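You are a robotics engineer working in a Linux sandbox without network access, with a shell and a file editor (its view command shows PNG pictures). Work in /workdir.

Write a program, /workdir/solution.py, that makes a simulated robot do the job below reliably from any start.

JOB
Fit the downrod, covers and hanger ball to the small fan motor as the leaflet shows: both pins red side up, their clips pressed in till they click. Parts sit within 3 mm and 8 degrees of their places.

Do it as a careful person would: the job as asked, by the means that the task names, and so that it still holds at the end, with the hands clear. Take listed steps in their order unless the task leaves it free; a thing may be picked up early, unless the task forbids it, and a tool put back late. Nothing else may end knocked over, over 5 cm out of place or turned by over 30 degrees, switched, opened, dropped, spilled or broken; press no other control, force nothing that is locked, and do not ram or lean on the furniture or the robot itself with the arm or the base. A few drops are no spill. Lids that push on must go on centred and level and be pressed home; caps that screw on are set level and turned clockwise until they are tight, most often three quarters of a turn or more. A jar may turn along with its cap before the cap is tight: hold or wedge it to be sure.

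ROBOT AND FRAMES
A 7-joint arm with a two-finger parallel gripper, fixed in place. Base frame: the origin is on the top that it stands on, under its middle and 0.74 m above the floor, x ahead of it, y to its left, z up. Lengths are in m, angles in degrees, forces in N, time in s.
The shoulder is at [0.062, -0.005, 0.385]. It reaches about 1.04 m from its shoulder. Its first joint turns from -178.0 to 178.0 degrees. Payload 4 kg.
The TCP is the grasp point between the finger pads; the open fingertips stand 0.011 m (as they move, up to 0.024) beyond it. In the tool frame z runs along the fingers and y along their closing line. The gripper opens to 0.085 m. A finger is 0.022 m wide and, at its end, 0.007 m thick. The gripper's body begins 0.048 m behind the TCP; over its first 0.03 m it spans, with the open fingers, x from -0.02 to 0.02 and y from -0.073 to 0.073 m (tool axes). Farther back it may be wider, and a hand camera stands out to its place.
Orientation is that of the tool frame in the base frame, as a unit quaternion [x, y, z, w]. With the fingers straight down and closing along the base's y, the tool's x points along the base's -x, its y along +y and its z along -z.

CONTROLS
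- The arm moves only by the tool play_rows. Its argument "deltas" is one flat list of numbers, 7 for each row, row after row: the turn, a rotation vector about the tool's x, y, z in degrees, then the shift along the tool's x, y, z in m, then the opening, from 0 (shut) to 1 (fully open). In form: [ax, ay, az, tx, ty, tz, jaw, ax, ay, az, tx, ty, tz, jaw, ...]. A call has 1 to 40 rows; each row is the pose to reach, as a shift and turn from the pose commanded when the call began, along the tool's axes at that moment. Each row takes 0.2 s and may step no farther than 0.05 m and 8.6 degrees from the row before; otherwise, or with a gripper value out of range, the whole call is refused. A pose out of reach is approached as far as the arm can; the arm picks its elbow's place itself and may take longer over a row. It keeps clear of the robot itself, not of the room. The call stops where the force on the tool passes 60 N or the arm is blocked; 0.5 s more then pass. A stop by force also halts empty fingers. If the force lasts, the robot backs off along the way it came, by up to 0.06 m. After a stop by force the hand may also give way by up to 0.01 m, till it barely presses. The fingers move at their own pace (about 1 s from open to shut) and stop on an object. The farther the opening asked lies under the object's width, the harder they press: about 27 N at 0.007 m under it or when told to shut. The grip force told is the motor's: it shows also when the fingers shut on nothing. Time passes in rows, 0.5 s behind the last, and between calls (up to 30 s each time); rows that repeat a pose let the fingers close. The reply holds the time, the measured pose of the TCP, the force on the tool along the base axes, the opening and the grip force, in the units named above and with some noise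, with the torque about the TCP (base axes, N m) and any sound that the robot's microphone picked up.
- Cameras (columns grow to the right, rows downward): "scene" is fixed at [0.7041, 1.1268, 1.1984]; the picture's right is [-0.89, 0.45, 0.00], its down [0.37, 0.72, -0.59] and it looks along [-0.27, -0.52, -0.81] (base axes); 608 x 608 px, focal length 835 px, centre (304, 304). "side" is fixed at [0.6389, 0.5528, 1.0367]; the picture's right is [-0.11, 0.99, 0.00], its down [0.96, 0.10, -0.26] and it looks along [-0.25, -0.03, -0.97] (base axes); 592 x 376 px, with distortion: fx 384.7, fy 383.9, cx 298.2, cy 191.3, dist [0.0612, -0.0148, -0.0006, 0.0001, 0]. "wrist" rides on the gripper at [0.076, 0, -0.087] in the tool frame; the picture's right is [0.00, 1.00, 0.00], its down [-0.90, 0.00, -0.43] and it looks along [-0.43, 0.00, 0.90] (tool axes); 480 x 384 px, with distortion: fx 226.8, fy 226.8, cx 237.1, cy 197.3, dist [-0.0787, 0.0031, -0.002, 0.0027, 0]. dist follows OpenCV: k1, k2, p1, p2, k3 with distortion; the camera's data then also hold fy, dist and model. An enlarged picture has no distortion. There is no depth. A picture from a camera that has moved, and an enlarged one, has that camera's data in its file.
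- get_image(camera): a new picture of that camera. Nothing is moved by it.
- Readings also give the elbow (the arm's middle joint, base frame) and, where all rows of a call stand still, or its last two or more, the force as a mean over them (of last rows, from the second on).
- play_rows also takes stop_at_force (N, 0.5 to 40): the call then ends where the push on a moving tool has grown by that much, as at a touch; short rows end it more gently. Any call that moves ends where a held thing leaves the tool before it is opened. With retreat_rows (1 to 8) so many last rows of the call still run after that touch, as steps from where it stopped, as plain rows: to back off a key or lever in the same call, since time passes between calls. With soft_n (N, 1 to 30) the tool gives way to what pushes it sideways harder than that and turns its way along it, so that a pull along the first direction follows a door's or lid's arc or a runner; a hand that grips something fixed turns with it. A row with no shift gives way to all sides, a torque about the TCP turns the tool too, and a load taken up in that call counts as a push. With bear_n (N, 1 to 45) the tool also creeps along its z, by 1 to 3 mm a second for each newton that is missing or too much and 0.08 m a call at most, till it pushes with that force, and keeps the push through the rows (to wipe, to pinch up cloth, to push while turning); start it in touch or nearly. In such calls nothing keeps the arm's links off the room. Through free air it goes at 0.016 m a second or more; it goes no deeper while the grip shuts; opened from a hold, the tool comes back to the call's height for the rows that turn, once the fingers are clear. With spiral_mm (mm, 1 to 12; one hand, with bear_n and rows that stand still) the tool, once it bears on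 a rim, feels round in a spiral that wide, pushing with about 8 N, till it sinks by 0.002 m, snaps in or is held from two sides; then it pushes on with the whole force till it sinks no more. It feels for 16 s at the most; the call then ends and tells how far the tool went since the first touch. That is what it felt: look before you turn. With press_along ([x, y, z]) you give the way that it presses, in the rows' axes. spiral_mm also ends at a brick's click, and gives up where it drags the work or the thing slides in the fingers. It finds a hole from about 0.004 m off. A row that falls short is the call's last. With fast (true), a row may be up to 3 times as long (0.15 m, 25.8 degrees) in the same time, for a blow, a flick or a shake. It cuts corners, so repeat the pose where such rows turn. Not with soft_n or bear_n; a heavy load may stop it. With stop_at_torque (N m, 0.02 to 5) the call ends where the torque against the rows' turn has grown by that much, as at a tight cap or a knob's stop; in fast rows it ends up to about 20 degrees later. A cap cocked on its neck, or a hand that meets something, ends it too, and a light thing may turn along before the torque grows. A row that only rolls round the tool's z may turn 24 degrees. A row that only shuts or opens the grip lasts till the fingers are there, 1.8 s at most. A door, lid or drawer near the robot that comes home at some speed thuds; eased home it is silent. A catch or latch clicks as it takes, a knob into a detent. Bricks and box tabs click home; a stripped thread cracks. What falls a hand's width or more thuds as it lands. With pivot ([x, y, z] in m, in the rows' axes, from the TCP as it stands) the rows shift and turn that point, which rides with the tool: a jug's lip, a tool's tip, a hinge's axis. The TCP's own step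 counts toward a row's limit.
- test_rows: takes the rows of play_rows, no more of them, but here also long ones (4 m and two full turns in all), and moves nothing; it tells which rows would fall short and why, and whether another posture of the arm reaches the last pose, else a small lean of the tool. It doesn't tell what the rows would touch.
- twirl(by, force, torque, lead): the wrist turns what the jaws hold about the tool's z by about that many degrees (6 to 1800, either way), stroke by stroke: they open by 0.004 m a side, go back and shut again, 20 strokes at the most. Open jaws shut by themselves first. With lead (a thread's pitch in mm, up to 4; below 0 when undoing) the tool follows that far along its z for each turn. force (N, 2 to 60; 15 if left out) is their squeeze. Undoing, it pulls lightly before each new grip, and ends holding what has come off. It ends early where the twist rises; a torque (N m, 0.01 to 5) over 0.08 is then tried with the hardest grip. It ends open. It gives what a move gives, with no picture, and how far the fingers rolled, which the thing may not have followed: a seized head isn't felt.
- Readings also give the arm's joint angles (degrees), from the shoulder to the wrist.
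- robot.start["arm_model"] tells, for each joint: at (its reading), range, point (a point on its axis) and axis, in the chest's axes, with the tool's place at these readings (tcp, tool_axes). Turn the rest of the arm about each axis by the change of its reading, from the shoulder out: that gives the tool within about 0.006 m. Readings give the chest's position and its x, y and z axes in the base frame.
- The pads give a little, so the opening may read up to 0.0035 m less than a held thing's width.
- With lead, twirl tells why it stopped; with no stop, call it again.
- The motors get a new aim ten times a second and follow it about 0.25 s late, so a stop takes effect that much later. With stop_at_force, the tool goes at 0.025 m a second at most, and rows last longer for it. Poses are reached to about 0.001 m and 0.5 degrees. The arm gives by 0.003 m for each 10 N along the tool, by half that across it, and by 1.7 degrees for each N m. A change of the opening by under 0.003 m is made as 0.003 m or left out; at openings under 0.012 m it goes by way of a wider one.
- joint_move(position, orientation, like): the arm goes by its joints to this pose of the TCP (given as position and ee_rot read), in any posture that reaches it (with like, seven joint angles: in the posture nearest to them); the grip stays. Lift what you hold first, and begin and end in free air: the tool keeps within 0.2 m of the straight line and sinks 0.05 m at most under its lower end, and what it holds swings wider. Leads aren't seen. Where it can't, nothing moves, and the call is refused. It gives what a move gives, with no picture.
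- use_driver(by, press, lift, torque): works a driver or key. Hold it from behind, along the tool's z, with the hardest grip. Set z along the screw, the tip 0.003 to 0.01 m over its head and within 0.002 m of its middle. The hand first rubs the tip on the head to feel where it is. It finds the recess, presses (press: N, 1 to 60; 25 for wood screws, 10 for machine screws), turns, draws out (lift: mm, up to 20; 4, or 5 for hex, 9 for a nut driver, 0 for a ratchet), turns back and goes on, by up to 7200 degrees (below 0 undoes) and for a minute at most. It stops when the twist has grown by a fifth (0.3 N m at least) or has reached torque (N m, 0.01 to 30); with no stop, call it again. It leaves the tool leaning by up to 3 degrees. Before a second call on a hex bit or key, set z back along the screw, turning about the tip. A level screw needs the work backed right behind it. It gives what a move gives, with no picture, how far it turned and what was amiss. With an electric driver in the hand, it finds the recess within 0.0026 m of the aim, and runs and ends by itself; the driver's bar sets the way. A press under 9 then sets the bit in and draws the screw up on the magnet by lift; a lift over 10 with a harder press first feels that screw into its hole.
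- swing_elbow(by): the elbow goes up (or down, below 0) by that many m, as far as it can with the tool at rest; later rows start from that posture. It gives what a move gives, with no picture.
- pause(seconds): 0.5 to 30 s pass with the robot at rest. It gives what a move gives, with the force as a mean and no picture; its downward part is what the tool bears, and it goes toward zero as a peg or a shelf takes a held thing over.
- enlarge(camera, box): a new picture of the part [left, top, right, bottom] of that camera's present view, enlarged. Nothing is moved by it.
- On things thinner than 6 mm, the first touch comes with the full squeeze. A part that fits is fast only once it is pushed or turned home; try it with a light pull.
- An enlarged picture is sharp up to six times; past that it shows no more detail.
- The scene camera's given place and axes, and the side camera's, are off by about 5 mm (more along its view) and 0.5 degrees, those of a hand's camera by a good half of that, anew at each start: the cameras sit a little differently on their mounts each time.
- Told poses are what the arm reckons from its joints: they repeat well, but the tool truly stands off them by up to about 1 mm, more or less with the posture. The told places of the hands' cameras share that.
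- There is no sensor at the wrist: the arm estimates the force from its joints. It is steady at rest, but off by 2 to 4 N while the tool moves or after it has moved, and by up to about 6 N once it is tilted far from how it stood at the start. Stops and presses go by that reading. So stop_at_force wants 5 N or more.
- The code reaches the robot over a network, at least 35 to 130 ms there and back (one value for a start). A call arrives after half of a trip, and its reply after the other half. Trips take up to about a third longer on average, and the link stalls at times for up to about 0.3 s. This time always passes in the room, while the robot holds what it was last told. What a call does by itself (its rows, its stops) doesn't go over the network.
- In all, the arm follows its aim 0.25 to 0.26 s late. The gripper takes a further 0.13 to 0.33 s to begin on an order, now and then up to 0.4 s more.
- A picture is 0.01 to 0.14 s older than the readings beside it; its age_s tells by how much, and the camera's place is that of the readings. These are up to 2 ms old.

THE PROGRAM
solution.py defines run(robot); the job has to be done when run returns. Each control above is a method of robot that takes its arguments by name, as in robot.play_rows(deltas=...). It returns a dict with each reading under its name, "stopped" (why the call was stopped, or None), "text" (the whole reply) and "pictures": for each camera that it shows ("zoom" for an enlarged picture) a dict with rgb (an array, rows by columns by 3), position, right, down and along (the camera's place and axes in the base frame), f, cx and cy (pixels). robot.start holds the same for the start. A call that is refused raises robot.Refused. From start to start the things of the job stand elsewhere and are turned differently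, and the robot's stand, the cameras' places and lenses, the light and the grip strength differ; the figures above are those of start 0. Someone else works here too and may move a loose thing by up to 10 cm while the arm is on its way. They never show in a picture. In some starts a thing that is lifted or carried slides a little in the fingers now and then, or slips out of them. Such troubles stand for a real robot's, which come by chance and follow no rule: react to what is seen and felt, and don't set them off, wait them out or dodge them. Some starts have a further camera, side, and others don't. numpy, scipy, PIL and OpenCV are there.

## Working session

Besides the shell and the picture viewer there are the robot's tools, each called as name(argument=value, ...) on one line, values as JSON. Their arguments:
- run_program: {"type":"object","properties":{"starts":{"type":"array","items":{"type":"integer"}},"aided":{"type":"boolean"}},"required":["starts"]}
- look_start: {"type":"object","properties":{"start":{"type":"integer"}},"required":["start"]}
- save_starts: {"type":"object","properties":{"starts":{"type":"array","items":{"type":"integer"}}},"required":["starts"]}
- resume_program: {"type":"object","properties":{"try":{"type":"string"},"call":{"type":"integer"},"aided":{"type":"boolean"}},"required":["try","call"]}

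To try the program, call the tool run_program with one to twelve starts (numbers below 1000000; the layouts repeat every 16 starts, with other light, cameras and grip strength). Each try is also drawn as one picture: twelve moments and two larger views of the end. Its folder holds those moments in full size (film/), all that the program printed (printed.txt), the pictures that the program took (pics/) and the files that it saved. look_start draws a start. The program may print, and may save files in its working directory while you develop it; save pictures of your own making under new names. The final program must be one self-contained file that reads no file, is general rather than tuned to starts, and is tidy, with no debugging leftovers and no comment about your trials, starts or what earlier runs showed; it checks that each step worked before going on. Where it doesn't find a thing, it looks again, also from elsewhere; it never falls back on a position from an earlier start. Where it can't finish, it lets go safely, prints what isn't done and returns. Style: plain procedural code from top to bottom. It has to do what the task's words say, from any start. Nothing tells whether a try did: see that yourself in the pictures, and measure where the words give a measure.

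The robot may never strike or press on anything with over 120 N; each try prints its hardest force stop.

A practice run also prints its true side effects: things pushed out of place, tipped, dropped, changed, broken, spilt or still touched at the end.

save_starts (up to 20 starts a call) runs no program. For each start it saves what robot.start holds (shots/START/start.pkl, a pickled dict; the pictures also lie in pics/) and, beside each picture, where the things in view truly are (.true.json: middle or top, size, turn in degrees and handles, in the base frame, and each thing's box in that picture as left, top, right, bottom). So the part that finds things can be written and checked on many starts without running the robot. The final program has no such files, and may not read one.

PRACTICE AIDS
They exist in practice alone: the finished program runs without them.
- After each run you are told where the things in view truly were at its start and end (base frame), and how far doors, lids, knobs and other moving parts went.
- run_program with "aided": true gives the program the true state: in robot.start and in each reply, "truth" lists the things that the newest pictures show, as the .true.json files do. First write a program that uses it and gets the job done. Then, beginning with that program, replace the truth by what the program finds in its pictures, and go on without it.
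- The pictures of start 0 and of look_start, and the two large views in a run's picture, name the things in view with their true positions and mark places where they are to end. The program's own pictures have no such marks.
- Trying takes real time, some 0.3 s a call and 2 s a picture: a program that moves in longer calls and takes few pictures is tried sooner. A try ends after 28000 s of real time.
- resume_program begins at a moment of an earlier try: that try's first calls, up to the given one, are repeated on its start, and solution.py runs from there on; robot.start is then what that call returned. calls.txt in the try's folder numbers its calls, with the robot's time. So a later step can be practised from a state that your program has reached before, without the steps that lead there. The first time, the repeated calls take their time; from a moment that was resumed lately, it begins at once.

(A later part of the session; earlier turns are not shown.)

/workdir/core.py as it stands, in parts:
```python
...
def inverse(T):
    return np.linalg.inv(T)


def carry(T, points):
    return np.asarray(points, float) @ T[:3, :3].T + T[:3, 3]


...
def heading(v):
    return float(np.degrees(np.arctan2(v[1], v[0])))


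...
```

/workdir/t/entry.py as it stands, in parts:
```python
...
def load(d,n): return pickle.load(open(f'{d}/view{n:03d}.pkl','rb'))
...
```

```bash
cd /workdir; for b in 036 037 038; do python3 -m t.up $b 2>&1; done | sort -k4,4n | awk '{print}' | cut -c1-120; cat src/e_plan.py | sed -n 1,140p
```

```text
274 snap Fz 3 Fy +0.0 dz -4.8 -5.6 dy -0.3 lean 1 pin y -0.1 -> -0.3 roll +2 low [0] [0] [0]
264 snap Fz 4 Fy +0.6 dz -4.1 -4.9 dy +0.4 lean -0 pin y -0.3 -> -0.3 roll -1 low [3] [2] [2]
265 snap Fz 4 Fy +1.3 dz -4.9 -5.8 dy -0.1 lean 0 pin y -0.3 -> -0.1 roll -1 low [0] [0] [0]
259 snap Fz 5 Fy +1.7 dz -5.0 -6.0 dy -0.2 lean -0 pin y -0.3 -> +0.1 roll -1 low [3] [4] [5]
266 snap Fz 5 Fy -0.5 dz -4.8 -5.8 dy +0.1 lean -0 pin y -0.3 -> -0.2 roll -0 low [0] [0] [0]
252 snap Fz 6 Fy +0.6 dz -5.1 -5.8 dy +0.0 lean 0 pin y +0.3 -> +0.2 roll +3 low [0] [0] [0]
257 snap Fz 6 Fy +0.0 dz -4.5 -4.9 dy -0.6 lean -1 pin y +0.6 -> +0.6 roll -1 low [0] [0] [0]
258 snap Fz 6 Fy -1.8 dz -5.6 -6.8 dy +0.4 lean -2 pin y +0.8 -> +1.0 roll +2 low [0] [3] [0]
262 snap Fz 6 Fy +0.3 dz -5.3 -6.1 dy -0.3 lean 1 pin y +0.3 -> +0.1 roll -1 low [0] [0] [1]
278 snap Fz 6 Fy +1.0 dz -4.9 -5.9 dy -0.3 lean 0 pin y -0.5 -> -0.1 roll -1 low [1] [0] [0]
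281 snap Fz 6 Fy -1.0 dz -5.1 -5.9 dy +0.8 lean 1 pin y -0.3 -> +0.7 roll -3 low [0] [1] [1]
283 snap Fz 6 Fy +1.0 dz -4.7 -5.6 dy -0.2 lean 0 pin y +0.5 -> +0.1 roll -0 low [0] [0] [0]
268 snap Fz 7 Fy -0.8 dz -5.4 -6.3 dy -0.2 lean -0 pin y +0.5 -> +0.8 roll +5 low [0] [0] [0]
269 snap Fz 7 Fy +1.1 dz -5.9 -6.6 dy -0.2 lean -1 pin y -0.1 -> -0.2 roll -1 low [0] [0] [0]
275 snap Fz 7 Fy -1.4 dz -5.2 -6.1 dy +0.1 lean -1 pin y -0.1 -> +0.1 roll -1 low [0] [0] [0]
280 snap Fz 7 Fy -0.2 dz -4.2 -5.2 dy +0.0 lean 0 pin y -0.2 -> -0.2 roll -1 low [0] [0] [0]
287 snap Fz 7 Fy +0.0 dz -5.0 -6.0 dy -0.4 lean 2 pin y -0.2 -> +0.0 roll +1 low [0] [0] [0]
272 snap Fz 8 Fy -1.7 dz -4.9 -6.1 dy -0.1 lean -0 pin y +0.1 -> +0.3 roll -2 low [0] [0] [1]
254 snap Fz 9 Fy +2.0 dz -5.6 -6.7 dy +0.4 lean -1 pin y -0.3 -> -0.6 roll -1 low [2] [0] [1]
255 snap Fz 9 Fy +0.3 dz -4.5 -7.1 dy +0.5 lean -0 pin y -0.4 -> -0.3 roll -2 low [0] [0] [0]
270 snap Fz 9 Fy -0.2 dz -5.5 -6.1 dy -0.6 lean 1 pin y -0.5 -> +0.0 roll -0 low [0] [0] [0]
285 snap Fz 9 Fy +0.8 dz -5.7 -6.4 dy +0.1 lean 0 pin y +0.3 -> +0.4 roll -1 low [0] [0] [0]
263 snap Fz 10 Fy +2.3 dz -4.4 -5.4 dy +0.1 lean 0 pin y -0.0 -> +0.1 roll +1 low [2] [0] [1]
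273 snap Fz 10 Fy +0.6 dz -4.2 -5.2 dy -1.4 lean 1 pin y +2.8 -> +2.5 roll -1 low [18] [19] [20]
282 snap Fz 10 Fy +1.5 dz -4.5 -5.4 dy -0.3 lean 0 pin y -0.9 -> -0.5 roll +1 low [0] [0] [0]
260 snap Fz 11 Fy +1.3 dz -5.7 -8.7 dy +1.2 lean -0 pin y +0.5 -> +0.8 roll -2 low [0] [0] [0]
271 snap Fz 11 Fy +1.0 dz -5.5 -6.3 dy +0.3 lean -0 pin y -0.1 -> +0.4 roll -1 low [0] [1] [0]
261 snap Fz 12 Fy -0.7 dz -5.0 -7.8 dy -0.6 lean 0 pin y +0.2 -> -0.8 roll -2 low [0] [0] [1]
279 snap Fz 12 Fy +0.1 dz -5.6 -6.7 dy +1.1 lean 1 pin y -0.7 -> -0.3 roll -2 low [0] [0] [0]
284 snap Fz 12 Fy +1.1 dz -6.1 -8.5 dy +0.4 lean 0 pin y +0.1 -> -0.2 roll +1 low [3] [2] [1]
253 snap Fz 13 Fy +1.7 dz -5.9 -8.9 dy -0.3 lean 0 pin y +1.0 -> -0.1 roll -6 low [1] [1] [6]
267 snap Fz 13 Fy +0.3 dz -4.8 -5.8 dy +0.6 lean -0 pin y +0.5 -> +0.5 roll -1 low [0] [0] [0]
277 snap Fz 14 Fy -0.6 dz -6.1 -6.7 dy +0.7 lean 0 pin y -0.3 -> +0.1 roll +1 low [6] [5] [4]
# ---------------------------------------------------------------- choosing grips

# How a part may rest on a level top, as turns about its y: first as it is needed, then ever farther from that.
TILTS = dict(rod=(0, 90), pin=(-6.6, 90), clip=(0, 90, -90), cover=(0, 96.5), ring=(0,), canopy=(0, 51, 180), ball=(0, 103, 180))


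def kind(name):
    return name.split()[-1]


def grounded(part, T):
    """The part turned as T turns it, with its middle over the origin and its lowest point level with that."""
    middle = carry(T, SHAPES[part]["bound"][0])
    return shift(-middle[0], -middle[1], -carry(T, SHAPES[part]["skin"])[:, 2].min()) @ T


def rests(part):
    return [grounded(part, turn(Y, tilt)) for tilt in TILTS[part]]


def grip(rotation, point, across, depth, width, opening, cost=0.0, makeshift=False):
    """A way to hold a part: the point, in the part's frame, lies so far across the pads and so deep between them.

    A makeshift grip only serves to bring the part to a better place."""
    pinch = np.array([across, 0, fingertip(width) - depth])
    return dict(T=shift(point) @ rotation @ shift(-pinch), pinch=pinch, width=width, opening=opening, cost=cost,
                makeshift=makeshift, tight=False)


def present_grip(name):
    """The grip in which the held part is seen to be."""
    return dict(things[name]["way"], T=inverse(things[name]["T"]), slack=1.0)


def head_grip(roll, side, lean, depth, skew=0, outward=0.0):
    """By two sides of a pin's head, the pads ending flush with it or so much farther out."""
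    flush = 11 - (5 - depth * np.sin(np.radians(lean))) / np.cos(np.radians(lean))
    return grip(turn(X, roll) @ hand_turn(90 - 90 * side + skew, side * lean), (5.5 + outward, 0, 0), -side * flush * (lean >= 0),
                depth, (14 if roll % 180 else 12) + abs(skew) / 11, 24 + abs(skew) / 8,
                abs(lean) / 4 - 4 * depth + 5 * abs(skew) + 10 * outward, skew != 0)


def pin_grips():
    """By two sides of the head; by the head's ends, over the shank; or by the shank."""
    ways = []
    for roll, side in product((0, 90, 180, 270), (1, -1)):
        for lean, depth, skew in product((-45, -35, -25, -12, 0, 10, 18, 25, 35, 50), (3, 1.5, 0, -1.5), (0, -25, 25)):
            ways.append(head_grip(roll, side, lean, depth, skew))
        for lean, across in product((0, 15, 25, 35, 45, 55, 65), (-9, -6, -1, 1, 6, 9)):
            ways.append(grip(turn(X, roll + (90 - lean if roll % 180 else lean)) @ hand_turn(90 * side), (5.5, 0, 0), across,
                             -4.3 if lean == 45 else -3.7, 11, 22, 20 + abs(lean - 40) / 2 + abs(across), True))
        for lean, low in product((-35, -45, -55), (-2.5, -1.5)):
            ways.append(grip(turn(X, roll) @ hand_turn(90 - 90 * side, side * lean), carry(turn(X, roll), (-21, 0, low)),
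                             -11 * side, 0, 6, 20, 60 + low))
    for roll, side, lean, along, depth in product(range(0, 360, 15), (1, -1), (-40, -20, 0, 20, 40), (-14, -22, -32), (3, 1.2)):
        ways.append(grip(turn(X, roll) @ hand_turn(90 - 90 * side, side * lean), (along, 0, 0), 8 * side * np.sign(lean),
                         depth, 6, 16, 130 + abs(lean) / 2 - along - 5 * depth, True))
    return ways


def rolling_grips():
    """By the outer end of the head of a pin in its hole, which leaves room to roll the hand with it.

    Such a pin can't pop out, so the pads need not be square to the head."""
    ways = []
    for aslant, lean, roll, side in product((0, 15, -15, 30, -30), (18, 25, 10, 35), (0, 90, 180, 270), (1, -1)):
        way = head_grip(roll, side, lean, 2.5, outward=3.5)
        ways.append(dict(way, T=turn(X, aslant) @ way["T"], width=way["width"] + abs(aslant) / 12, opening=21 + abs(aslant) / 10,
                         cost=way["cost"] + 3 * abs(aslant)))
    return ways


def clip_grips():
    """By the faces of the loop, with a corner of the pads, from the side to which it bulges."""
    ways = []
    for side, lean, y, z in product((1, -1), (0, 12, 25, 32, 40), (-6, -2, 1, 2.5, 3.5, 4.5, 5.5), (27, 29, 31, 32.5, 34)):
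        way = grip(hand_turn(90 * side, side * lean), (0, y, z), -11 * side, 0, WIRE, 13)
        across, _, along = carry(inverse(way["T"]), SHAPES["clip"]["lines"][:, :3]).T
        ways.append(dict(way, cost=40 - np.sum((np.abs(across) < 11) & (along < fingertip(WIRE)))))
    return ways


def loop_pinches():
    """Ways to come down round the outer part of a clip's loop, for which there is room even beside the rod."""
    return [grip(hand_turn(90 * side, side * lean), (0, y, 33), -11 * side, 0, 7, 7.5, 10 * y + lean / 3)
            for y, lean, side in product((4.5, 5.5, 6.5), (12, 25, 32, 40), (1, -1))]


def fingertip_presses(slant, gap):
    """Ways to set the fingertips, so far apart, on a clip's loop, whose top lies at this slant from the pin's axis."""
    top = CLIP_PIVOT + np.linalg.norm(CLIP_TOP - CLIP_PIVOT) * Z
    ways = [grip(hand_turn(90 + 90 * side, side * lean), top, -across * side, 0, gap, gap, 3 * lean + across + 6 * (side < 0))
            for lean, across, side in product((0, 4, 7, 10), (0, 4, 7), (1, -1))]
    return [dict(way, T=turned_about(way["T"], CLIP_PIVOT, turn(X, slant))) for way in ways]


@cache
def grips(part):
    """The ways to hold a part, the best first. Tight ones, for want of room, open less and go nearer to things."""
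    around, steep, across = range(0, 360, 15), (-55, -45, -35, 35, 45), (-115, -90, -65, 65, 90, 115)
    if part == "rod":
        ways = [grip(hand_turn(a, lean), (0, 0, 136), 0, 12, 21.3, 40, abs(lean) + abs(wrapped(a, 180)) / 3)
                for a in around for lean in (0, -12, -24)]
        ways += [grip(hand_turn(a, lean), (0, 0, 128), 0, 1.5, 21.3, 36, 90) for a in range(0, 360, 5) for lean in steep]
        ways += [grip(hand_turn(a, lean), (0, 0, 76), 0, 3, 21.3, 36, 150, True) for a in range(0, 360, 10) for lean in across]
    elif part == "ball":
        # its neck has flats, and is apt to spin in a grip on their corners
        ways = [grip(hand_turn(a, lean), (0, 0, 41), 0, 11, 32, 50, abs(lean) + 3 * (a % 30))
                for a in around for lean in (0, -12, -24)]
        ways += [grip(hand_turn(a, lean), (0, 0, 39), 0, 6, 32, 50, 40 + abs(lean) + 3 * (a % 30))
                 for a in around for lean in steep]
        ways += [grip(hand_turn(a, lean), (0, 0, 17), 0, 4, 45.5, 64, 200, True)
                 for a in around for lean in (-135, -145, 135, 145)]
        ways += [grip(hand_turn(a, lean), (0, 0, 33), 0, 5, 32, 50, 150, True) for a in around for lean in across]
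    elif part == "cover":
        ways = [grip(hand_turn(a, lean), (0, 0, 74.5), -4, 8, 36, 56, abs(lean + 42)) for a in around for lean in (-42, -50)]
        ways += [grip(hand_turn(a, lean), (0, 0, 75), 0, 5, 36, 56, 150, True) for a in around for lean in across]
        ways += [grip(turn(Z, a) @ turn(Y, 168) @ hand_turn(side, lean), carry(turn(Z, a), (41, 0, 5)), 0, 6, 3.8, 20, 200, True)
                 for a in around for side in (90, 270) for lean in (0, -20, -40)]
    elif part == "ring":
        ways = [grip(hand_turn(a, lean), (0, 0, 2), -10.5, 0.5, 58, 76, abs(lean + 44)) for a in around for lean in (-44, -52)]
    elif part == "canopy":
        ways = [grip(turn(Z, a) @ turn(Y, 16) @ hand_turn(side, lean), carry(turn(Z, a), (56.5, 0, 45)), 0, 7, 3.8, 20, abs(lean))
                for a in around for side in (90, 270) for lean in (0, -15)]
    elif part == "clip":
        ways = clip_grips()
    else:
        ways = pin_grips()
    ways += [dict(way, opening=way["width"] + 6, cost=way["cost"] + 250, tight=True) for way in ways if part != "clip"]
    return sorted(ways, key=lambda way: way["cost"])


def floor_distance(part, T):
    """How far a part at T is off the board and the table; below zero, how deep it is in them."""
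    points = carry(inverse(kit()) @ T, SHAPES[part]["skin"])
    return float(min(SHAPES["board"]["distance"](points).min(), points[:, 2].min()))


def hand_room(T, width, without):
    return clearance(carry(T, hand_shape(width)["skin"]), without)
```

```bash
cd /workdir; cat t/slips.py | head -40; for r in runs/03[6-9]_start*; do echo -n "$r: "; grep -h "TROUBLE" $r/log.txt | sed 's/TROUBLE the //' | tr '\n' ';' | cut -c1-260; grep -h "Stopped" $r/printed.txt | cut -c1-80 | tr '\n' ' '; echo; done
```

```text
import re,sys,glob,numpy as np
def V(x,k=0): return np.array(re.findall(r'\[([^\]]*)\]',x)[k].split(),float)
for f in sorted(glob.glob('runs/0[123]*_start*/log.txt')):
    run=f.split('/')[1]
    if int(run[:3])<17: continue
    L=open(f).read().split('\n')
    for i,l in enumerate(L):
        if l.startswith('TROUBLE') and 'slipped' in l:
            if any('INJECT drop' in x for x in L[max(0,i-8):i]): continue
            C=[x for x in L[:i] if x.startswith(' #') and ' t ' in x]
            j=max(k for k in range(i) if L[k].startswith('>> pick'))
            lifts=[k for k in range(j,i) if L[k].startswith('>> lift')]
            t0=float([x for x in L[:lifts[0] if lifts else i] if x.startswith(' #') and ' t ' in x][-1].split(' t ')[1].split()[0])
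            a,b=C[-2],C[-1]
            ph=[x for x in L[:i] if x.startswith('>>')][-1][3:].split()[0]
            after=[x for x in L[i:] if x.startswith('DONE') or 'not found' in x or 'no way' in x][:1]
            rec=[k for k in range(i,len(L)) if L[k].startswith('RECOGNISE '+' '.join(l.split()[2:-5])+' True')][:1]
            land=V([x for x in L[:rec[0]] if x.startswith('LIKELIEST')][-1]).round() if rec else None
            print(run[:3],run[9:],' '.join(l.split()[2:-5]),ph,b.split()[1],'dt %.1f..%.1f'%(float(a.split(' t ')[1].split()[0])-t0,float(b.split(' t ')[1].split()[0])-t0),V(a.split(' t ')[1]).round().astype(int),V(b.split(' t ')[1]).round().astype(int),'->',land,after[0][:22] if after else '')
runs/036_start252: 
runs/036_start253: 
runs/036_start254: lower pin slipped out of the fingers;

runs/036_start255: 
runs/036_start256: ball slipped out of the fingers;TROUBLE not found: ball;
Stopped: not found: ball. Not fitted: ball, upper pin, upper clip. 
runs/036_start257: 
runs/036_start258: lower pin slipped out of the fingers;ball slipped out of the fingers;

runs/036_start259: cover slipped out of the fingers;canopy is not seen in the fingers;canopy is not seen where it was;

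runs/036_start260: cover slipped out of the fingers;

runs/036_start261: fingers did not close on the upper pin;upper pin is not seen where it was;

runs/036_start262: 
runs/036_start263: 
runs/037_start264: 
runs/037_start265: 
runs/037_start266: 
runs/037_start267: 
runs/037_start268: 
runs/037_start269: 
runs/037_start270: 
runs/037_start271: 
runs/037_start272: 
runs/037_start273: upper pin slipped out of the fingers;

runs/037_start274: 
runs/037_start275: canopy is not seen where it was;

runs/038_start276: cover slipped out of the fingers;TROUBLE there is no way to take the cover;
Stopped: there is no way to take the cover. Not fitted: cover, ring, canopy, bal 
runs/038_start277: lower pin slipped out of the fingers;upper pin slipped out of the fingers;upper pin slipped out of the fingers;

runs/038_start278: 
runs/038_start279: 
runs/038_start280: upper pin slipped out of the fingers;upper pin slipped out of the fingers;

runs/038_start281: 
runs/038_start282: 
runs/038_start283: 
runs/038_start284: 
runs/038_start285: 
runs/038_start286: TROUBLE there is no way to take the ring;
Stopped: there is no way to take the ring. Not fitted: ring, canopy, ball, upper 
runs/038_start287: canopy slipped out of the fingers;upper pin slipped out of the fingers;upper pin is not seen where it was;

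runs/039_start288: 
runs/039_start289: canopy slipped out of the fingers;upper pin slipped out of the fingers;

runs/039_start290: 
runs/039_start291: cover slipped out of the fingers;ball slipped out of the fingers;

runs/039_start292: canopy is not seen where it was;

runs/039_start293: upper pin slipped out of the fingers;

runs/039_start294: 
runs/039_start295: 
runs/039_start296: upper pin slipped out of the fingers;upper clip did not click;upper clip did not click;upper clip did not click;TROUBLE not found: upper pin;
Stopped: not found: upper pin. Not fitted: upper clip. 
runs/039_start297: cover slipped out of the fingers;TROUBLE not found: cover;
Stopped: not found: cover. Not fitted: cover, ring, canopy, ball, upper pin, upp 
runs/039_start298: 
runs/039_start299: 
```

```bash
cd /workdir; sed -n 140,290p src/e_plan.py; cat src/g_find.py
```

```text
    return clearance(carry(T, hand_shape(width)["skin"]), without)


def points_down(T):
    return T[2, 2] < -0.45


def above(T, height, way):
    """The tool's pose from which it comes down on T in the plane of its pads; under an overhang, at last along its fingers."""
    along = min(height, 45) if way.get("ducks") else 0
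    return shift((height - along) * unit(Z - T[2, 1] * T[:3, 1])) @ T @ shift(0, 0, -along)


def awkwardness(T):
    """How strained the arm's easiest posture is; much more near a pose to which no way was found before."""
    strains = [abs(q[2]) + 0.15 * abs(q[4]) + 0.15 * abs(q[6]) + 2 * max(0, 25 - q[3]) + np.abs(beyond_range(q, 15)).sum()
               for q in postures(T, rig["joints"])]
    return min(strains, default=np.inf) + 300 * sum(sum(apart(T, pose)) < 20 for pose in rig["barred"])


def cost_of_taking(name, way, pose, margin=0.0):
    """How awkward it is for the open hand to come down on the part at this pose; infinite if it can't."""
    T = pose @ way["T"]
    if not (points_down(T) and in_reach(T, 6 + 3 * margin) and in_reach(above(T, 45, way), 6 + 3 * margin)):
        return np.inf
    gap, margin = floor_distance(kind(name), pose), margin - 0.6 * way["tight"]
    T = shift(0, 0, -gap * (abs(gap) < 2.5)) @ T   # a part that seems all but to touch the floor does
    clear = (min(hand_room(T, w, [name]) for w in (way["width"], way["opening"])) > 1.0 + margin
             and hand_room(T, way["opening"], [name, "board", "table"]) > 2.5 + margin
             and all(hand_room(above(T, h, way), way["opening"], [name]) > 4 + 3 * min(margin, 0) for h in range(15, 200, 18)))
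    return way["cost"] + max(awkwardness(T), awkwardness(above(T, 45, way))) if clear else np.inf


def cheapest(options, cost, tries):
    """The first few options whose cost is finite, as pairs of cost and option, the cheapest first."""
    rated = ((c, option) for option in options if np.isfinite(c := cost(option)))
    return sorted(islice(rated, tries), key=lambda pair: pair[0])


def cost_of_fitting(name, way, goal, known):
    """How awkward it is to bring the part through the goal's poses with this grip; infinite if it can't be done."""
    tools, slack = [pose @ way["T"] for pose in goal["poses"]], way.get("slack", 0.0)
    key = tuple(np.round(tools[0].ravel(), 2))
    if key not in known:
        clear = not way["makeshift"] and all(points_down(T) and in_reach(T, 6 - 3 * slack) for T in tools)
        clear = clear and all(hand_room(T, way["width"], [name]) > 0.6 - slack for T in tools)
        clear = clear and hand_room(tools[0], way["width"] + 3.5, [name]) > -0.7 - slack
        known[key] = max(awkwardness(T) for T in tools) if clear else np.inf
    return goal["cost"] + known[key]


def is_vacant(name, T):
    """Whether nothing else is known to be where this part would be."""
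    column = carry(T, SHAPES[kind(name)]["bound"][0]) + np.outer(range(-8, 9, 4), Z)
    return clearance(column, [name, "board", "table", "holders"]) > 2


def holder_poses(name):
    """The poses that the part would have in the kit's holders for it, as far as these are empty."""
    poses = dict(rod=[shift(*ROD_HOLDER, BOARD_TOP) @ turn(Z, 25)],
                 clip=[shift(*block, 13.7) @ shift(-CLIP_FOOT) for block in CLIP_BLOCKS])
    return [kit() @ T for T in poses.get(kind(name), []) if is_vacant(name, kit() @ T)]


def safety(point):
    """How far a point is from where a dropped part would do harm: the table's edge, the motor's rim or a waiting clip."""
    x, y, _ = carry(inverse(kit()), point)
    clips = [np.linalg.norm((thing["T"][:3, 3] - point)[:2]) for name, thing in things.items()
             if kind(name) == "clip" and not thing["held"]]
    return min(y - TABLE_EDGE, np.hypot(x, y) - 75, 1.5 * min(clips, default=np.inf) + 20, 115)


def free_spots(name):
    """Open places on the board, in easy reach, the roomiest first."""
    spots = []
    for x, y in product(range(-320, 321, 20), range(-140, 81, 20)):
        spot = carry(kit(), [x, y, BOARD_TOP])
        room = clearance(spot[None] + [0, 0, 12], [name, "board", "table"])
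        far = np.linalg.norm((spot - rig["arm"]["points"][0])[:2]) / rig["arm"]["span"]
        if room > things[name]["shape"]["bound"][1] + 8:
            way_there = np.linalg.norm(spot - pose_of(name)[:3, 3])
            spots.append((min(room, safety(spot) - 20) - 300 * max(0, abs(far - 0.72) - 0.1) - 0.05 * way_there, spot))
    apart_spots = []
    for _, spot in sorted(spots, key=lambda pair: -pair[0]):
        if all(np.linalg.norm(spot - other) > 55 for other in apart_spots):
            apart_spots.append(spot)
    return apart_spots


def places(name, rest):
    """For each spot, the poses in which the part may be laid down so. An upright rod or clip goes into its holder."""
    if kind(name) == "clip" and rest[2, 2] > 0.999:
        return [[T, turned_about(T, carry(T, CLIP_FOOT), turn(Z, 180))] for T in holder_poses(name)]
    spots = [T[:3, 3] for T in holder_poses(name) if rest[2, 2] > 0.999] + free_spots(name)[:8]
    return [[shift(spot) @ turn(Z, yaw) @ rest for yaw in range(0, 360, 20)] for spot in spots]


def clears_floor(part, rest, way):
    T = rest @ way["T"]
    return points_down(T) and (part == "clip" or carry(T, hand_shape(way["opening"])["skin"])[:, 2].min() > 0.4)


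def plan_taking(name, goals, relay=True, more_ways=()):
    """A grip and the goal that it leads to; or, failing that, a grip and a place to lay the part down first.

    A held part keeps its grip. Returns None if there is no plan."""
    part, pose, known = kind(name), pose_of(name), {}
    ways = sorted([*grips(part), *more_ways], key=lambda way: way["cost"])

    def best_goal(way):
        return min(((cost_of_fitting(name, way, goal, known), goal) for goal in goals), key=lambda pair: pair[0])

    def taking(at, rest, tries):
        """The grips that can take the part at a pose and then fit it or, given a rest, lay it down so."""
        in_hand = at is pose and things[name]["held"]

        def cost(way):
            if not points_down(at @ way["T"]) or rest is not None and not clears_floor(part, rest, way):
                return np.inf
            onward = best_goal(way)[0] if rest is None else 0.0
            return onward if in_hand or np.isinf(onward) else onward + cost_of_taking(name, way, at)
        return cheapest([present_grip(name)] if in_hand else ways, cost, tries)

    for _, way in taking(pose, None, 24):
        return way, best_goal(way)[1], None
    if not relay or not any(np.isfinite(best_goal(way)[0]) for way in ways):
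        return None
    upright, *fallen = rests(part)[:1 if part in ("rod", "clip") else 2]
    steps = [(upright, None), (grounded(part, pose), upright)]
    for rest, next_rest in steps + [step for T in fallen for step in ((T, upright), (grounded(part, pose), T))]:
        firsts = taking(pose, rest, 40)
        for poses in places(name, rest) if firsts else []:
            plans = []
            for place in poses:
                for cost, (first, way) in cheapest(firsts, lambda f: cost_of_taking(name, f[1], place, -0.8), 1):
                    cost += first + 0.4 * apart(pose, place)[1]
                    plans += [(cost + onward, way, place) for onward, _ in taking(place, next_rest, 1)]
            if plans:
                _, way, place = min(plans, key=lambda plan: plan[0])
                return way, None, place
    return None


# ---------------------------------------------------------------- measuring parts

SEEN = 0.55   # the agreement from which a part counts as seen


def tool_now():
    return rig["tool"] @ rig["drift"]


def pose_of(name):
    return tool_now() @ things[name]["T"] if things[name]["held"] else things[name]["T"]


def middle_of(name):
    return carry(pose_of(name), things[name]["shape"]["bound"][0])


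def bystanders(but=None):
    """What may stand between a camera and a part."""
    return [thing for name, thing in things.items() if name != but and not thing.get("lost")]


def share_in_sight(view, name):
    return len(outline(view, things[name], bystanders())[0]) / len(things[name]["shape"]["lines"])


def both_cameras(point, size):
    wrist, scene = close_up("wrist", point, size), close_up("scene", point, size)
    scene["drift"] = wrist["drift"]
    return [wrist, scene]


def frame_size(shape):
    return 2.3 * shape["bound"][1] + 20


def doubt_resting(body, spread):
    """Doubts a pose along and about the base's axes through the middle of the part."""
    return doubt(body, spread, inverse(body["T"]) @ shift(carry(body["T"], body["shape"]["bound"][0])))


def agreement(found):
    """The share of an outline that lies on edges, over several views, each counted by how much of it it shows.

    A view that agrees counts for more than one that doesn't, since something unknown may stand in that one's way."""
    weights = np.minimum(found[:, 1], 0.3) * (0.3 + found[:, 0])
    return float(found[:, 0] @ weights / max(weights.sum(), 0.15))


def best_fit(views, bodies, free, others, searches, enough=0.75):
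    """Fits the free bodies, the drift and the scene camera to pairs of views, searching wider while a body sits badly.

    Changes nothing; returns the first body's agreement, and each unknown with its fitted pose."""
    unknowns = [*free, views[1]["lens"], *(view["drift"] for view in views[::2])]
    start, best = [u["T"] for u in unknowns], None
    for search in searches:
        found = fit([(view, body) for body in bodies for view in views], unknowns, search, others)
        quality = [agreement(rows) for rows in found.reshape(len(bodies), len(views), 2)]
        if best is None or sum(quality) > sum(best[0]) + 0.03:
            best = quality, [(u, u["T"]) for u in unknowns]
        for u, T in zip(unknowns, start):
            u["T"] = T
        if min(best[0]) > enough:
            break
    return best[0][0], best[1]


def observe(views, free, fixed=()):
    """Refits the free things to the views, and the arm's drift by the fixed ones.

    Returns the agreement of the first of the free things; if that one is not seen, nothing is changed."""
    bodies = [things[name] for name in (*free, *fixed)]
    quality, fitted = best_fit(views, bodies, bodies[:len(free)], bystanders(), (0, 4, 12))
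    if quality > SEEN:
        for unknown, T in fitted:
            unknown["T"] = T
        rig["drift"] = views[0]["drift"]["T"]
    return quality


def match(view, part, body, points, tangents, reach):
    """Slides an outline and the part's colours over the picture by up to reach mm. Returns the best score and its shift."""
    steps = int(reach * pixels_per_mm(view, body))
    scores = shift_scores(view, body, *pixels_and_normals(view, body, points, tangents), steps)
    colours = patches(part, placed(body, view), eye_pose(view)[:3, 3])
    for colour, probes in colours:
        weight = 0.35 if colour == "other" else 0.6
        scores *= 1 - weight + weight * slide([colour_maps(view)[colour]] * len(probes), project(view, probes), steps)
    _, score, _, jump = cv2.minMaxLoc(scores)
    telling = part != "pin" or any(colour == "red" for colour, _ in colours)
    return score * (1.0 if telling else 0.75), np.subtract(jump, steps)


def tint(views, part, body, others):
    """How well the colours at a part's place match its own, in the views that show them."""
    matches = {}
    for view in views:
        for colour, probes in patches(part, placed(body, view), eye_pose(view)[:3, 3]):
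            probes = probes[in_sight(view, probes, others)]
            if len(probes):
                matches.setdefault(colour, []).append(sample(colour_maps(view)[colour], project(view, probes)[None]).mean())
    return float(np.mean([np.mean(values) for values in matches.values()] or [1.0]))


def redness(views, pin):
    """How red the place of a pin's red face is, in the view that shows it best, if only as a sliver."""
    probes = np.array([circle(2, z, 4)[:, :3] + 5.5 * X for z in (6.8, 7.2, 7.6)])
    facing = [view for view in views if unit(carry(inverse(placed(pin, view)), eye_pose(view)[:3, 3]))[2] > 0.03]
    return max((sample(colour_maps(view)["red"], project(view, carry(placed(pin, view), probes))).mean(axis=1).max()
                for view in facing), default=0.0)


def likeliest(views, name, guesses, resting=False):
    """Fits the most promising of these guesses at a part. Returns the best one's agreement, its likeness and itself.

    The likeness goes by the colours and, for a part that rests on the floor, by whether it touches that."""
    part, others, rated = kind(name), bystanders(name), []

    def promise(body):
        outlines = [(view, *outline(view, body, others)) for view in views]
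        return sum(match(view, part, body, points[::2], tangents[::2], 4)[0]
                   for view, points, tangents in outlines if len(points) > 24)

    for body in sorted(guesses, key=promise, reverse=True)[:5]:
        quality, fitted = best_fit(views, [body], [body], others, (0, 5), enough=0.9)
        body["T"] = fitted[0][1]
        flipped = dict(body, T=body["T"] @ turn(X, 180))
        if part == "pin" and redness(views, flipped) > max(0.3, redness(views, body)):
            body = flipped
        afloat = np.clip(abs(floor_distance(part, body["T"])) - 2, 0, 4) if resting else 0
        rated.append((quality, (0.4 + 0.6 * tint(views, part, body, others)) * (1 - 0.06 * afloat), body))
    return max(rated, key=lambda rating: rating[0] * rating[1])


# ---------------------------------------------------------------- finding the parts

def attitudes(part, fallen):
    """For each way that a part may rest, its poses turned about the vertical."""
    found = []
    for rest in rests(part)[:None if fallen else 1]:
        upright, large = abs(rest[2, 2]) > 0.999, SHAPES[part]["bound"][1] > 50
        step = 360 if upright and part not in ("ball", "clip") else 5 if large else 12
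        rolls = (0, 90, 180, 270) if part == "pin" and rest[2, 2] > 0.9 else (0,)
        yaws = range(0, 180 if upright and part != "clip" else 360, step)
        found.append([turn(Z, yaw) @ rest @ turn(X, roll) for yaw in yaws for roll in rolls])
    return found


def scan(view, part, spots, poses, reach):
    """Slides the part in each pose over the picture, up to reach mm from each spot. Returns pairs of score and pose."""
    shape, eye, found = SHAPES[part], eye_pose(view)[:3, 3], []
    for spot, pose in product(spots, poses):
        body = dict(T=shift(spot) @ pose, shape=shape, held=False)
        points, tangents = edges_from(shape, carry(inverse(body["T"]), eye))
        chosen = np.linspace(0, len(points) - 1, 130).astype(int)
        chosen = chosen[~hidden(carry(body["T"], points[chosen]), eye, shape, body["T"])]
        score, jump = match(view, part, body, points[chosen], tangents[chosen], reach)
        middle = carry(body["T"], shape["bound"][0])
        found.append((score, shift(on_plane(view, project(view, middle) + jump, middle[2]) - middle) @ body["T"]))
    return found


def best_first(found, least):
    return [T for score, T in sorted(found, key=lambda pair: -pair[0]) if score > least]


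def sweep(view, part, fallen):
    """Scans all of the board and the table round it that the view shows. Returns poses, the likeliest first."""
    found = []
    for poses in attitudes(part, fallen):
        pitch = np.clip(2600 / carry(poses[0], SHAPES[part]["skin"])[:, 2].max(), 25, 130)
        spots = carry(kit(), [(x + pitch / 2, y + pitch / 2, BOARD_TOP) for x in np.arange(-450, 450, pitch)
                              for y in np.arange(-225, 165, pitch)])
        found += scan(view, part, spots[in_picture(view, project(view, spots), -pitch / 3)], poses, 0.6 * pitch)
    return best_first(found, 0.25)


def tilts_at(name, T, fallen):
    """How a part that is seen at about T may be tilted: over the board's edge or, after a fall, propped on something."""
    middle, radius = carry(T, SHAPES[kind(name)]["bound"][0]), SHAPES[kind(name)]["bound"][1]
    edge = np.abs(carry(inverse(kit()), middle)[:2] - SHAPES["board"]["bound"][0][:2]) - [360, 160]
    astride = abs(edge.max()) < radius
    propped = fallen and kind(name) != "clip" and clearance(middle[None], [name, "board", "table"]) < 0.9 * radius
    if kind(name) == "pin":
        return [turn(np.cross(Z, T[:3, 0]), tilt) for tilt in (-6, -12, 9, 17, 24) if astride or propped]
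    over_edge = [turn(kit()[:3, 1 - np.argmax(edge)], tilt) for tilt in (12, -12) if astride]
    return over_edge + [turn(turn(Z, a)[:3, 0], tilt) for a in range(0, 360, 45) for tilt in (15, 30) if propped]


def variants(name, T, eye, fallen):
    """Guesses at a part that is seen at about T: turned about its axis, tilted, on the board or on the table."""
    part, shape, tilts = kind(name), SHAPES[kind(name)], tilts_at(name, T, fallen)
    middle, level, guesses = carry(T, shape["bound"][0]), np.eye(4), []
    spins = [turn(X, roll) for roll in (0, 90, 180, 270)] if part == "pin" else [
        turn(Z, spin) for spin in (range(0, 180, 15) if part in ("rod", "ball") else (0,))]
    lies = [(level, False)] + [(tilt, False) for tilt in tilts] + ([(level, True)] if tilts else [])
    for (tilt, on_table), spin in product(lies, spins):
        pose = turned_about(T @ spin, middle, tilt)
        for _ in range(4):
            gap = carry(pose, shape["skin"])[:, 2].min() if on_table else floor_distance(part, pose)
            pose = shift((middle - eye) * gap / (eye[2] - middle[2])) @ pose
        guesses.append(doubt_resting(dict(T=pose, shape=shape, held=False), [3, 3, 2, *[5 if tilts else 2] * 2, 8]))
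    return guesses


def recognise(name, T, fallen=None):
    """Looks closely for a part at T or, if told whether it may have fallen, in any pose there. Returns whether it is found."""
    part, shape = kind(name), SHAPES[kind(name)]
    middle = carry(T, shape["bound"][0])
    views = both_cameras(middle, frame_size(shape) + 15)
    guesses = [doubt_resting(dict(T=T, shape=shape, held=False), [3, 3, 2, 2, 2, 8])]
    if fallen is not None:
        poses = [pose for poses in attitudes(part, fallen) for pose in poses]
        rough = best_first(scan(views[0], part, [[*middle[:2], BOARD_TOP]], poses, 20), 0.15)[:4]
        guesses = [guess for pose in rough for guess in variants(name, pose, eye_pose(views[0])[:3, 3], fallen)]
    if not guesses:
        return False
    quality, likeness, body = likeliest(views, name, guesses, resting=fallen is not None)
    if part == "pin":   # the gleam along its shank passes for an edge
        nudged = [turned_about(body["T"], body["T"][:3, 3], turn(Z, yaw)) for yaw in np.linspace(-7, 7, 5)]
        guesses = [doubt_resting(dict(body, T=T), [2, 2, 2, 3, 3, 4]) for T in nudged]
        quality, likeness, body = likeliest(views, name, guesses, resting=True)
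    alike = max(quality * likeness, quality - 0.3) > (0.78 if part == "clip" else 0.6)
    in_view = sum(len(outline(view, body, bystanders(name))[0]) for view in views) > 0.5 * len(shape["lines"])
    if found := alike and in_view and is_vacant(name, body["T"]):
        things[name] = dict(body, quality=quality)
    return found


def look_for(name, view, poses, fallen):
    """Looks at the part's holder and then at the first few different places of these poses. Returns whether it is found."""
    if any(recognise(name, T) for T in holder_poses(name)):
        return True
    tried = []
    for T in poses():
        middle = carry(T, SHAPES[kind(name)]["bound"][0])
        new = len(tried) < 4 and all(np.linalg.norm(middle - other) > 20 for other in tried)
        if new and is_vacant(name, T) and len(in_sight(view, middle[None], bystanders(name))):
            tried.append(middle)
            if recognise(name, T, fallen):
                return True
    return False


def search(names, near=()):
    """Looks down on the table from one place after another, first over the given points, till the parts are found."""
    missing, fallen = list(names), len(near) > 0
    lookouts = [carry(inverse(kit()), point)[:2] for point in near]
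    for x, y in lookouts + [(230, -50), (-230, -50), (0, -130), (330, -150), (-330, -150), (150, 60), (-150, 60)]:
        with suppress(Trouble):
            over(x, y)
            view = mosaic()
            swept = cache(lambda part: sweep(view, part, fallen))
            missing = [name for name in missing if not look_for(name, view, lambda: swept(kind(name)), fallen)]
        if not missing:
            return
    raise Impasse("not found: " + ", ".join(missing))
```

```bash
cd /workdir; ls runs/039_start297 | grep -v "^view\|^state"; ls runs/039_start297/film 2>/dev/null | head -20; ./sl.sh 039_start297 "TROUBLE" 3; grep -n "TROUBLE" runs/039_start297/log.txt; cat src/f_kit.py
```

```text
calls.txt
film
film.png
log.txt
pics
printed.txt
solution.py
00_0s.png
01_24s.png
02_46s.png
03_80s.png
04_111s.png
05_146s.png
06_189s.png
07_243s.png
08_305s.png
09_379s.png
10_501s.png
11_628s.png
TROUBLE the cover slipped out of the fingers
>> recover cover
 #254  t 374.5 [333.3 -103.7 286.8] [-14.9 -42.6 179.8] F [0.1 -2 -2] w 27.9 
532:TROUBLE the cover slipped out of the fingers
652:TROUBLE not found: cover
# ---------------------------------------------------------------- finding the kit

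def kit_from_colour(views):
    """The pose at which the green board, with the motor standing on it, best matches the views."""
    pitch, axis = 6.0, np.arange(-1250.0, 1251.0, 6.0)
    x, y = np.meshgrid(axis, axis)
    layers = []
    for height in (BOARD_TOP, 45.0):
        green = np.zeros(x.shape, np.float32)
        for view in views:
            pixels = project(view, np.dstack([x, y, np.full(x.shape, height)]))
            r, g, b = np.moveaxis(sample(view["rgb"], pixels).astype(np.float32) + 3, -1, 0)
            green += np.where((g > 1.12 * r) & (g > 1.18 * b), 1.0, -0.3) * in_picture(view, pixels) * (r + g + b > 15)
        layers.append(np.clip(green, -0.3, 1))
    u, v = np.meshgrid(*[np.arange(-75, 76) * pitch] * 2)
    motor = cv2.filter2D(layers[1], -1, -2 * (np.hypot(u, v) < 98).astype(np.float32))
    best = (-np.inf, None)
    for yaw in range(0, 360, 3):
        outside = SHAPES["board"]["distance"](carry(turn(Z, -yaw), np.dstack([u, v, np.full(u.shape, BOARD_TOP)])))
        pattern = np.where(outside <= 0, np.hypot(u, v) > 150, -1.5 * (outside < 40)).astype(np.float32)
        _, score, _, (column, row) = cv2.minMaxLoc(cv2.filter2D(layers[0], -1, pattern) + motor)
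        if score > best[0]:
            best = score, shift(axis[column], axis[row], 0) @ turn(Z, yaw)
    return best[1]


def place_kit(T):
    for name in ("motor", "board", "holders"):
        things[name] = estimate(T, [4, 4, 0.3, 0.03, 0.03, 0.5], SHAPES[name])


def outward(point):
    """The azimuth that points away from the robot."""
    return heading(point - rig["arm"]["points"][0])


def over(x, y):
    """Brings the wrist camera high over a point of the kit frame, with the fingers out of the way."""
    point = carry(kit(), [x, y, BOARD_TOP])
    look_from(point - 115 * turn(Z, outward(point))[:3, 0], outward(point), -10, 460)


def find_kit():
    """Finds the board and the motor on it; where the guess is not borne out, looks from further places."""
    views = [snapshot("scene"), snapshot("wrist")]
    for azimuth in (0, 50, -50, 100, -100):
        place_kit(kit_from_colour(views))
        board = doubt(things["board"], [30, 30, 0.3, 0.03, 0.03, 4])
        with suppress(Trouble):
            over(0, -30)
            views.append(snapshot("wrist"))
            if fit([(views[-1], board)], [board, rig["lens"]["wrist"]], 40, [things["motor"]])[0, 0] > 0.5:
                return place_kit(board["T"])
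        things.clear()
        travel(turn(Z, azimuth) @ shift(480, 0, 420) @ hand_turn(0, -20))
        views.append(snapshot("wrist"))
    raise Trouble("the kit was not found")


def calibrate():
    """Measures how both cameras really sit, on the coupling and on the fingers."""
    motor, lens = things["motor"], rig["lens"]
    coupling, pairs = carry(kit(), [0, 0, 105]), []
    set_jaws(50)
    for azimuth in (-80, 0, 80):
        T = shift(coupling + [0, 0, 80]) @ hand_turn(outward(coupling) + azimuth)
        glide(T) if pairs else travel(T)
        pairs.append((close_up("wrist", coupling, 90), motor))
    unknowns = [motor, lens["wrist"]] + [view["drift"] for view, _ in pairs]
    fit(pairs, unknowns, 15)
    for opening in (50, 14):
        set_jaws(opening)
        view = close_up("wrist", carry(rig["tool"], [6, 0, 0]), max(45, opening + 25))
        pairs.append((view, estimate(np.eye(4), [1] * 6, fingers_shape(view["width"]), held=True)))
    found = fit(pairs, unknowns, 2)
    if found[:, 0].min() < 0.6:
        raise Trouble("the motor's coupling was not recognised")
    place_kit(motor["T"])
    set_jaws(FULL_OPENING)


def calibrate_scene_camera():
    """Measures how the scene camera really stands, on the board and the coupling."""
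    lens, motor = rig["lens"]["scene"], things["motor"]
    pairs = [(snapshot("scene"), things["board"])]
    fit(pairs, [lens], 30, [motor])
    pairs.append((close_up("scene", carry(kit(), [0, 0, 105]), 90), motor))
    fit(pairs, [lens], 8, [motor])
    rely_on(lens, [0.7, 0.7, 1.5, 0.02, 0.02, 0.1])
```

```bash
cd /workdir; python3 - <<'E'
import pickle,glob,numpy as np
import core
from core import *
np.set_printoptions(precision=0,suppress=True)
for run,nm in (('039_start297','cover'),('036_start256','ball'),('038_start276','cover')):
    st=pickle.load(open(sorted(glob.glob(f'runs/{run}/state*.pkl'))[-1],'rb'))
    K=st['things']['board']['T']
    print(run,'robot in kit',carry(inverse(K),np.zeros(3)),'yaw',heading(K[:3,0]))
    for f in sorted(glob.glob(f'runs/{run}/view*.pkl'))[::-1]:
        v=pickle.load(open(f,'rb'))
        t=[t for t in v['truth'] or [] if nm in t['name']]
        if t:
            c=1000*np.array(t[0]['centre']); print(f,v['camera'],t[0]['name'],'base',c,'r',np.hypot(*c[:2]),'kit',carry(inverse(K),c),t[0].get('tilt')); break
E
```

```text
039_start297 robot in kit [-489.  234.   -0.] yaw 45.11306454915234
runs/039_start297/view141.pkl scene coupling cover base [933. 456.  44.] r 1038.4724358402586 kit [ 492. -105.   44.] 180
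036_start256 robot in kit [-491.  280.   -0.] yaw 89.83138856558573
runs/036_start256/view220.pkl wrist hanger ball base [ 878.  515. -714.] r 1017.8943953082755 kit [  27. -596. -714.] 0
038_start276 robot in kit [-489.  232.   -0.] yaw 45.06571203873662
runs/038_start276/view128.pkl scene coupling cover base [588. 299.  46.] r 659.6552129711399 kit [138.  27.  46.] 127
```

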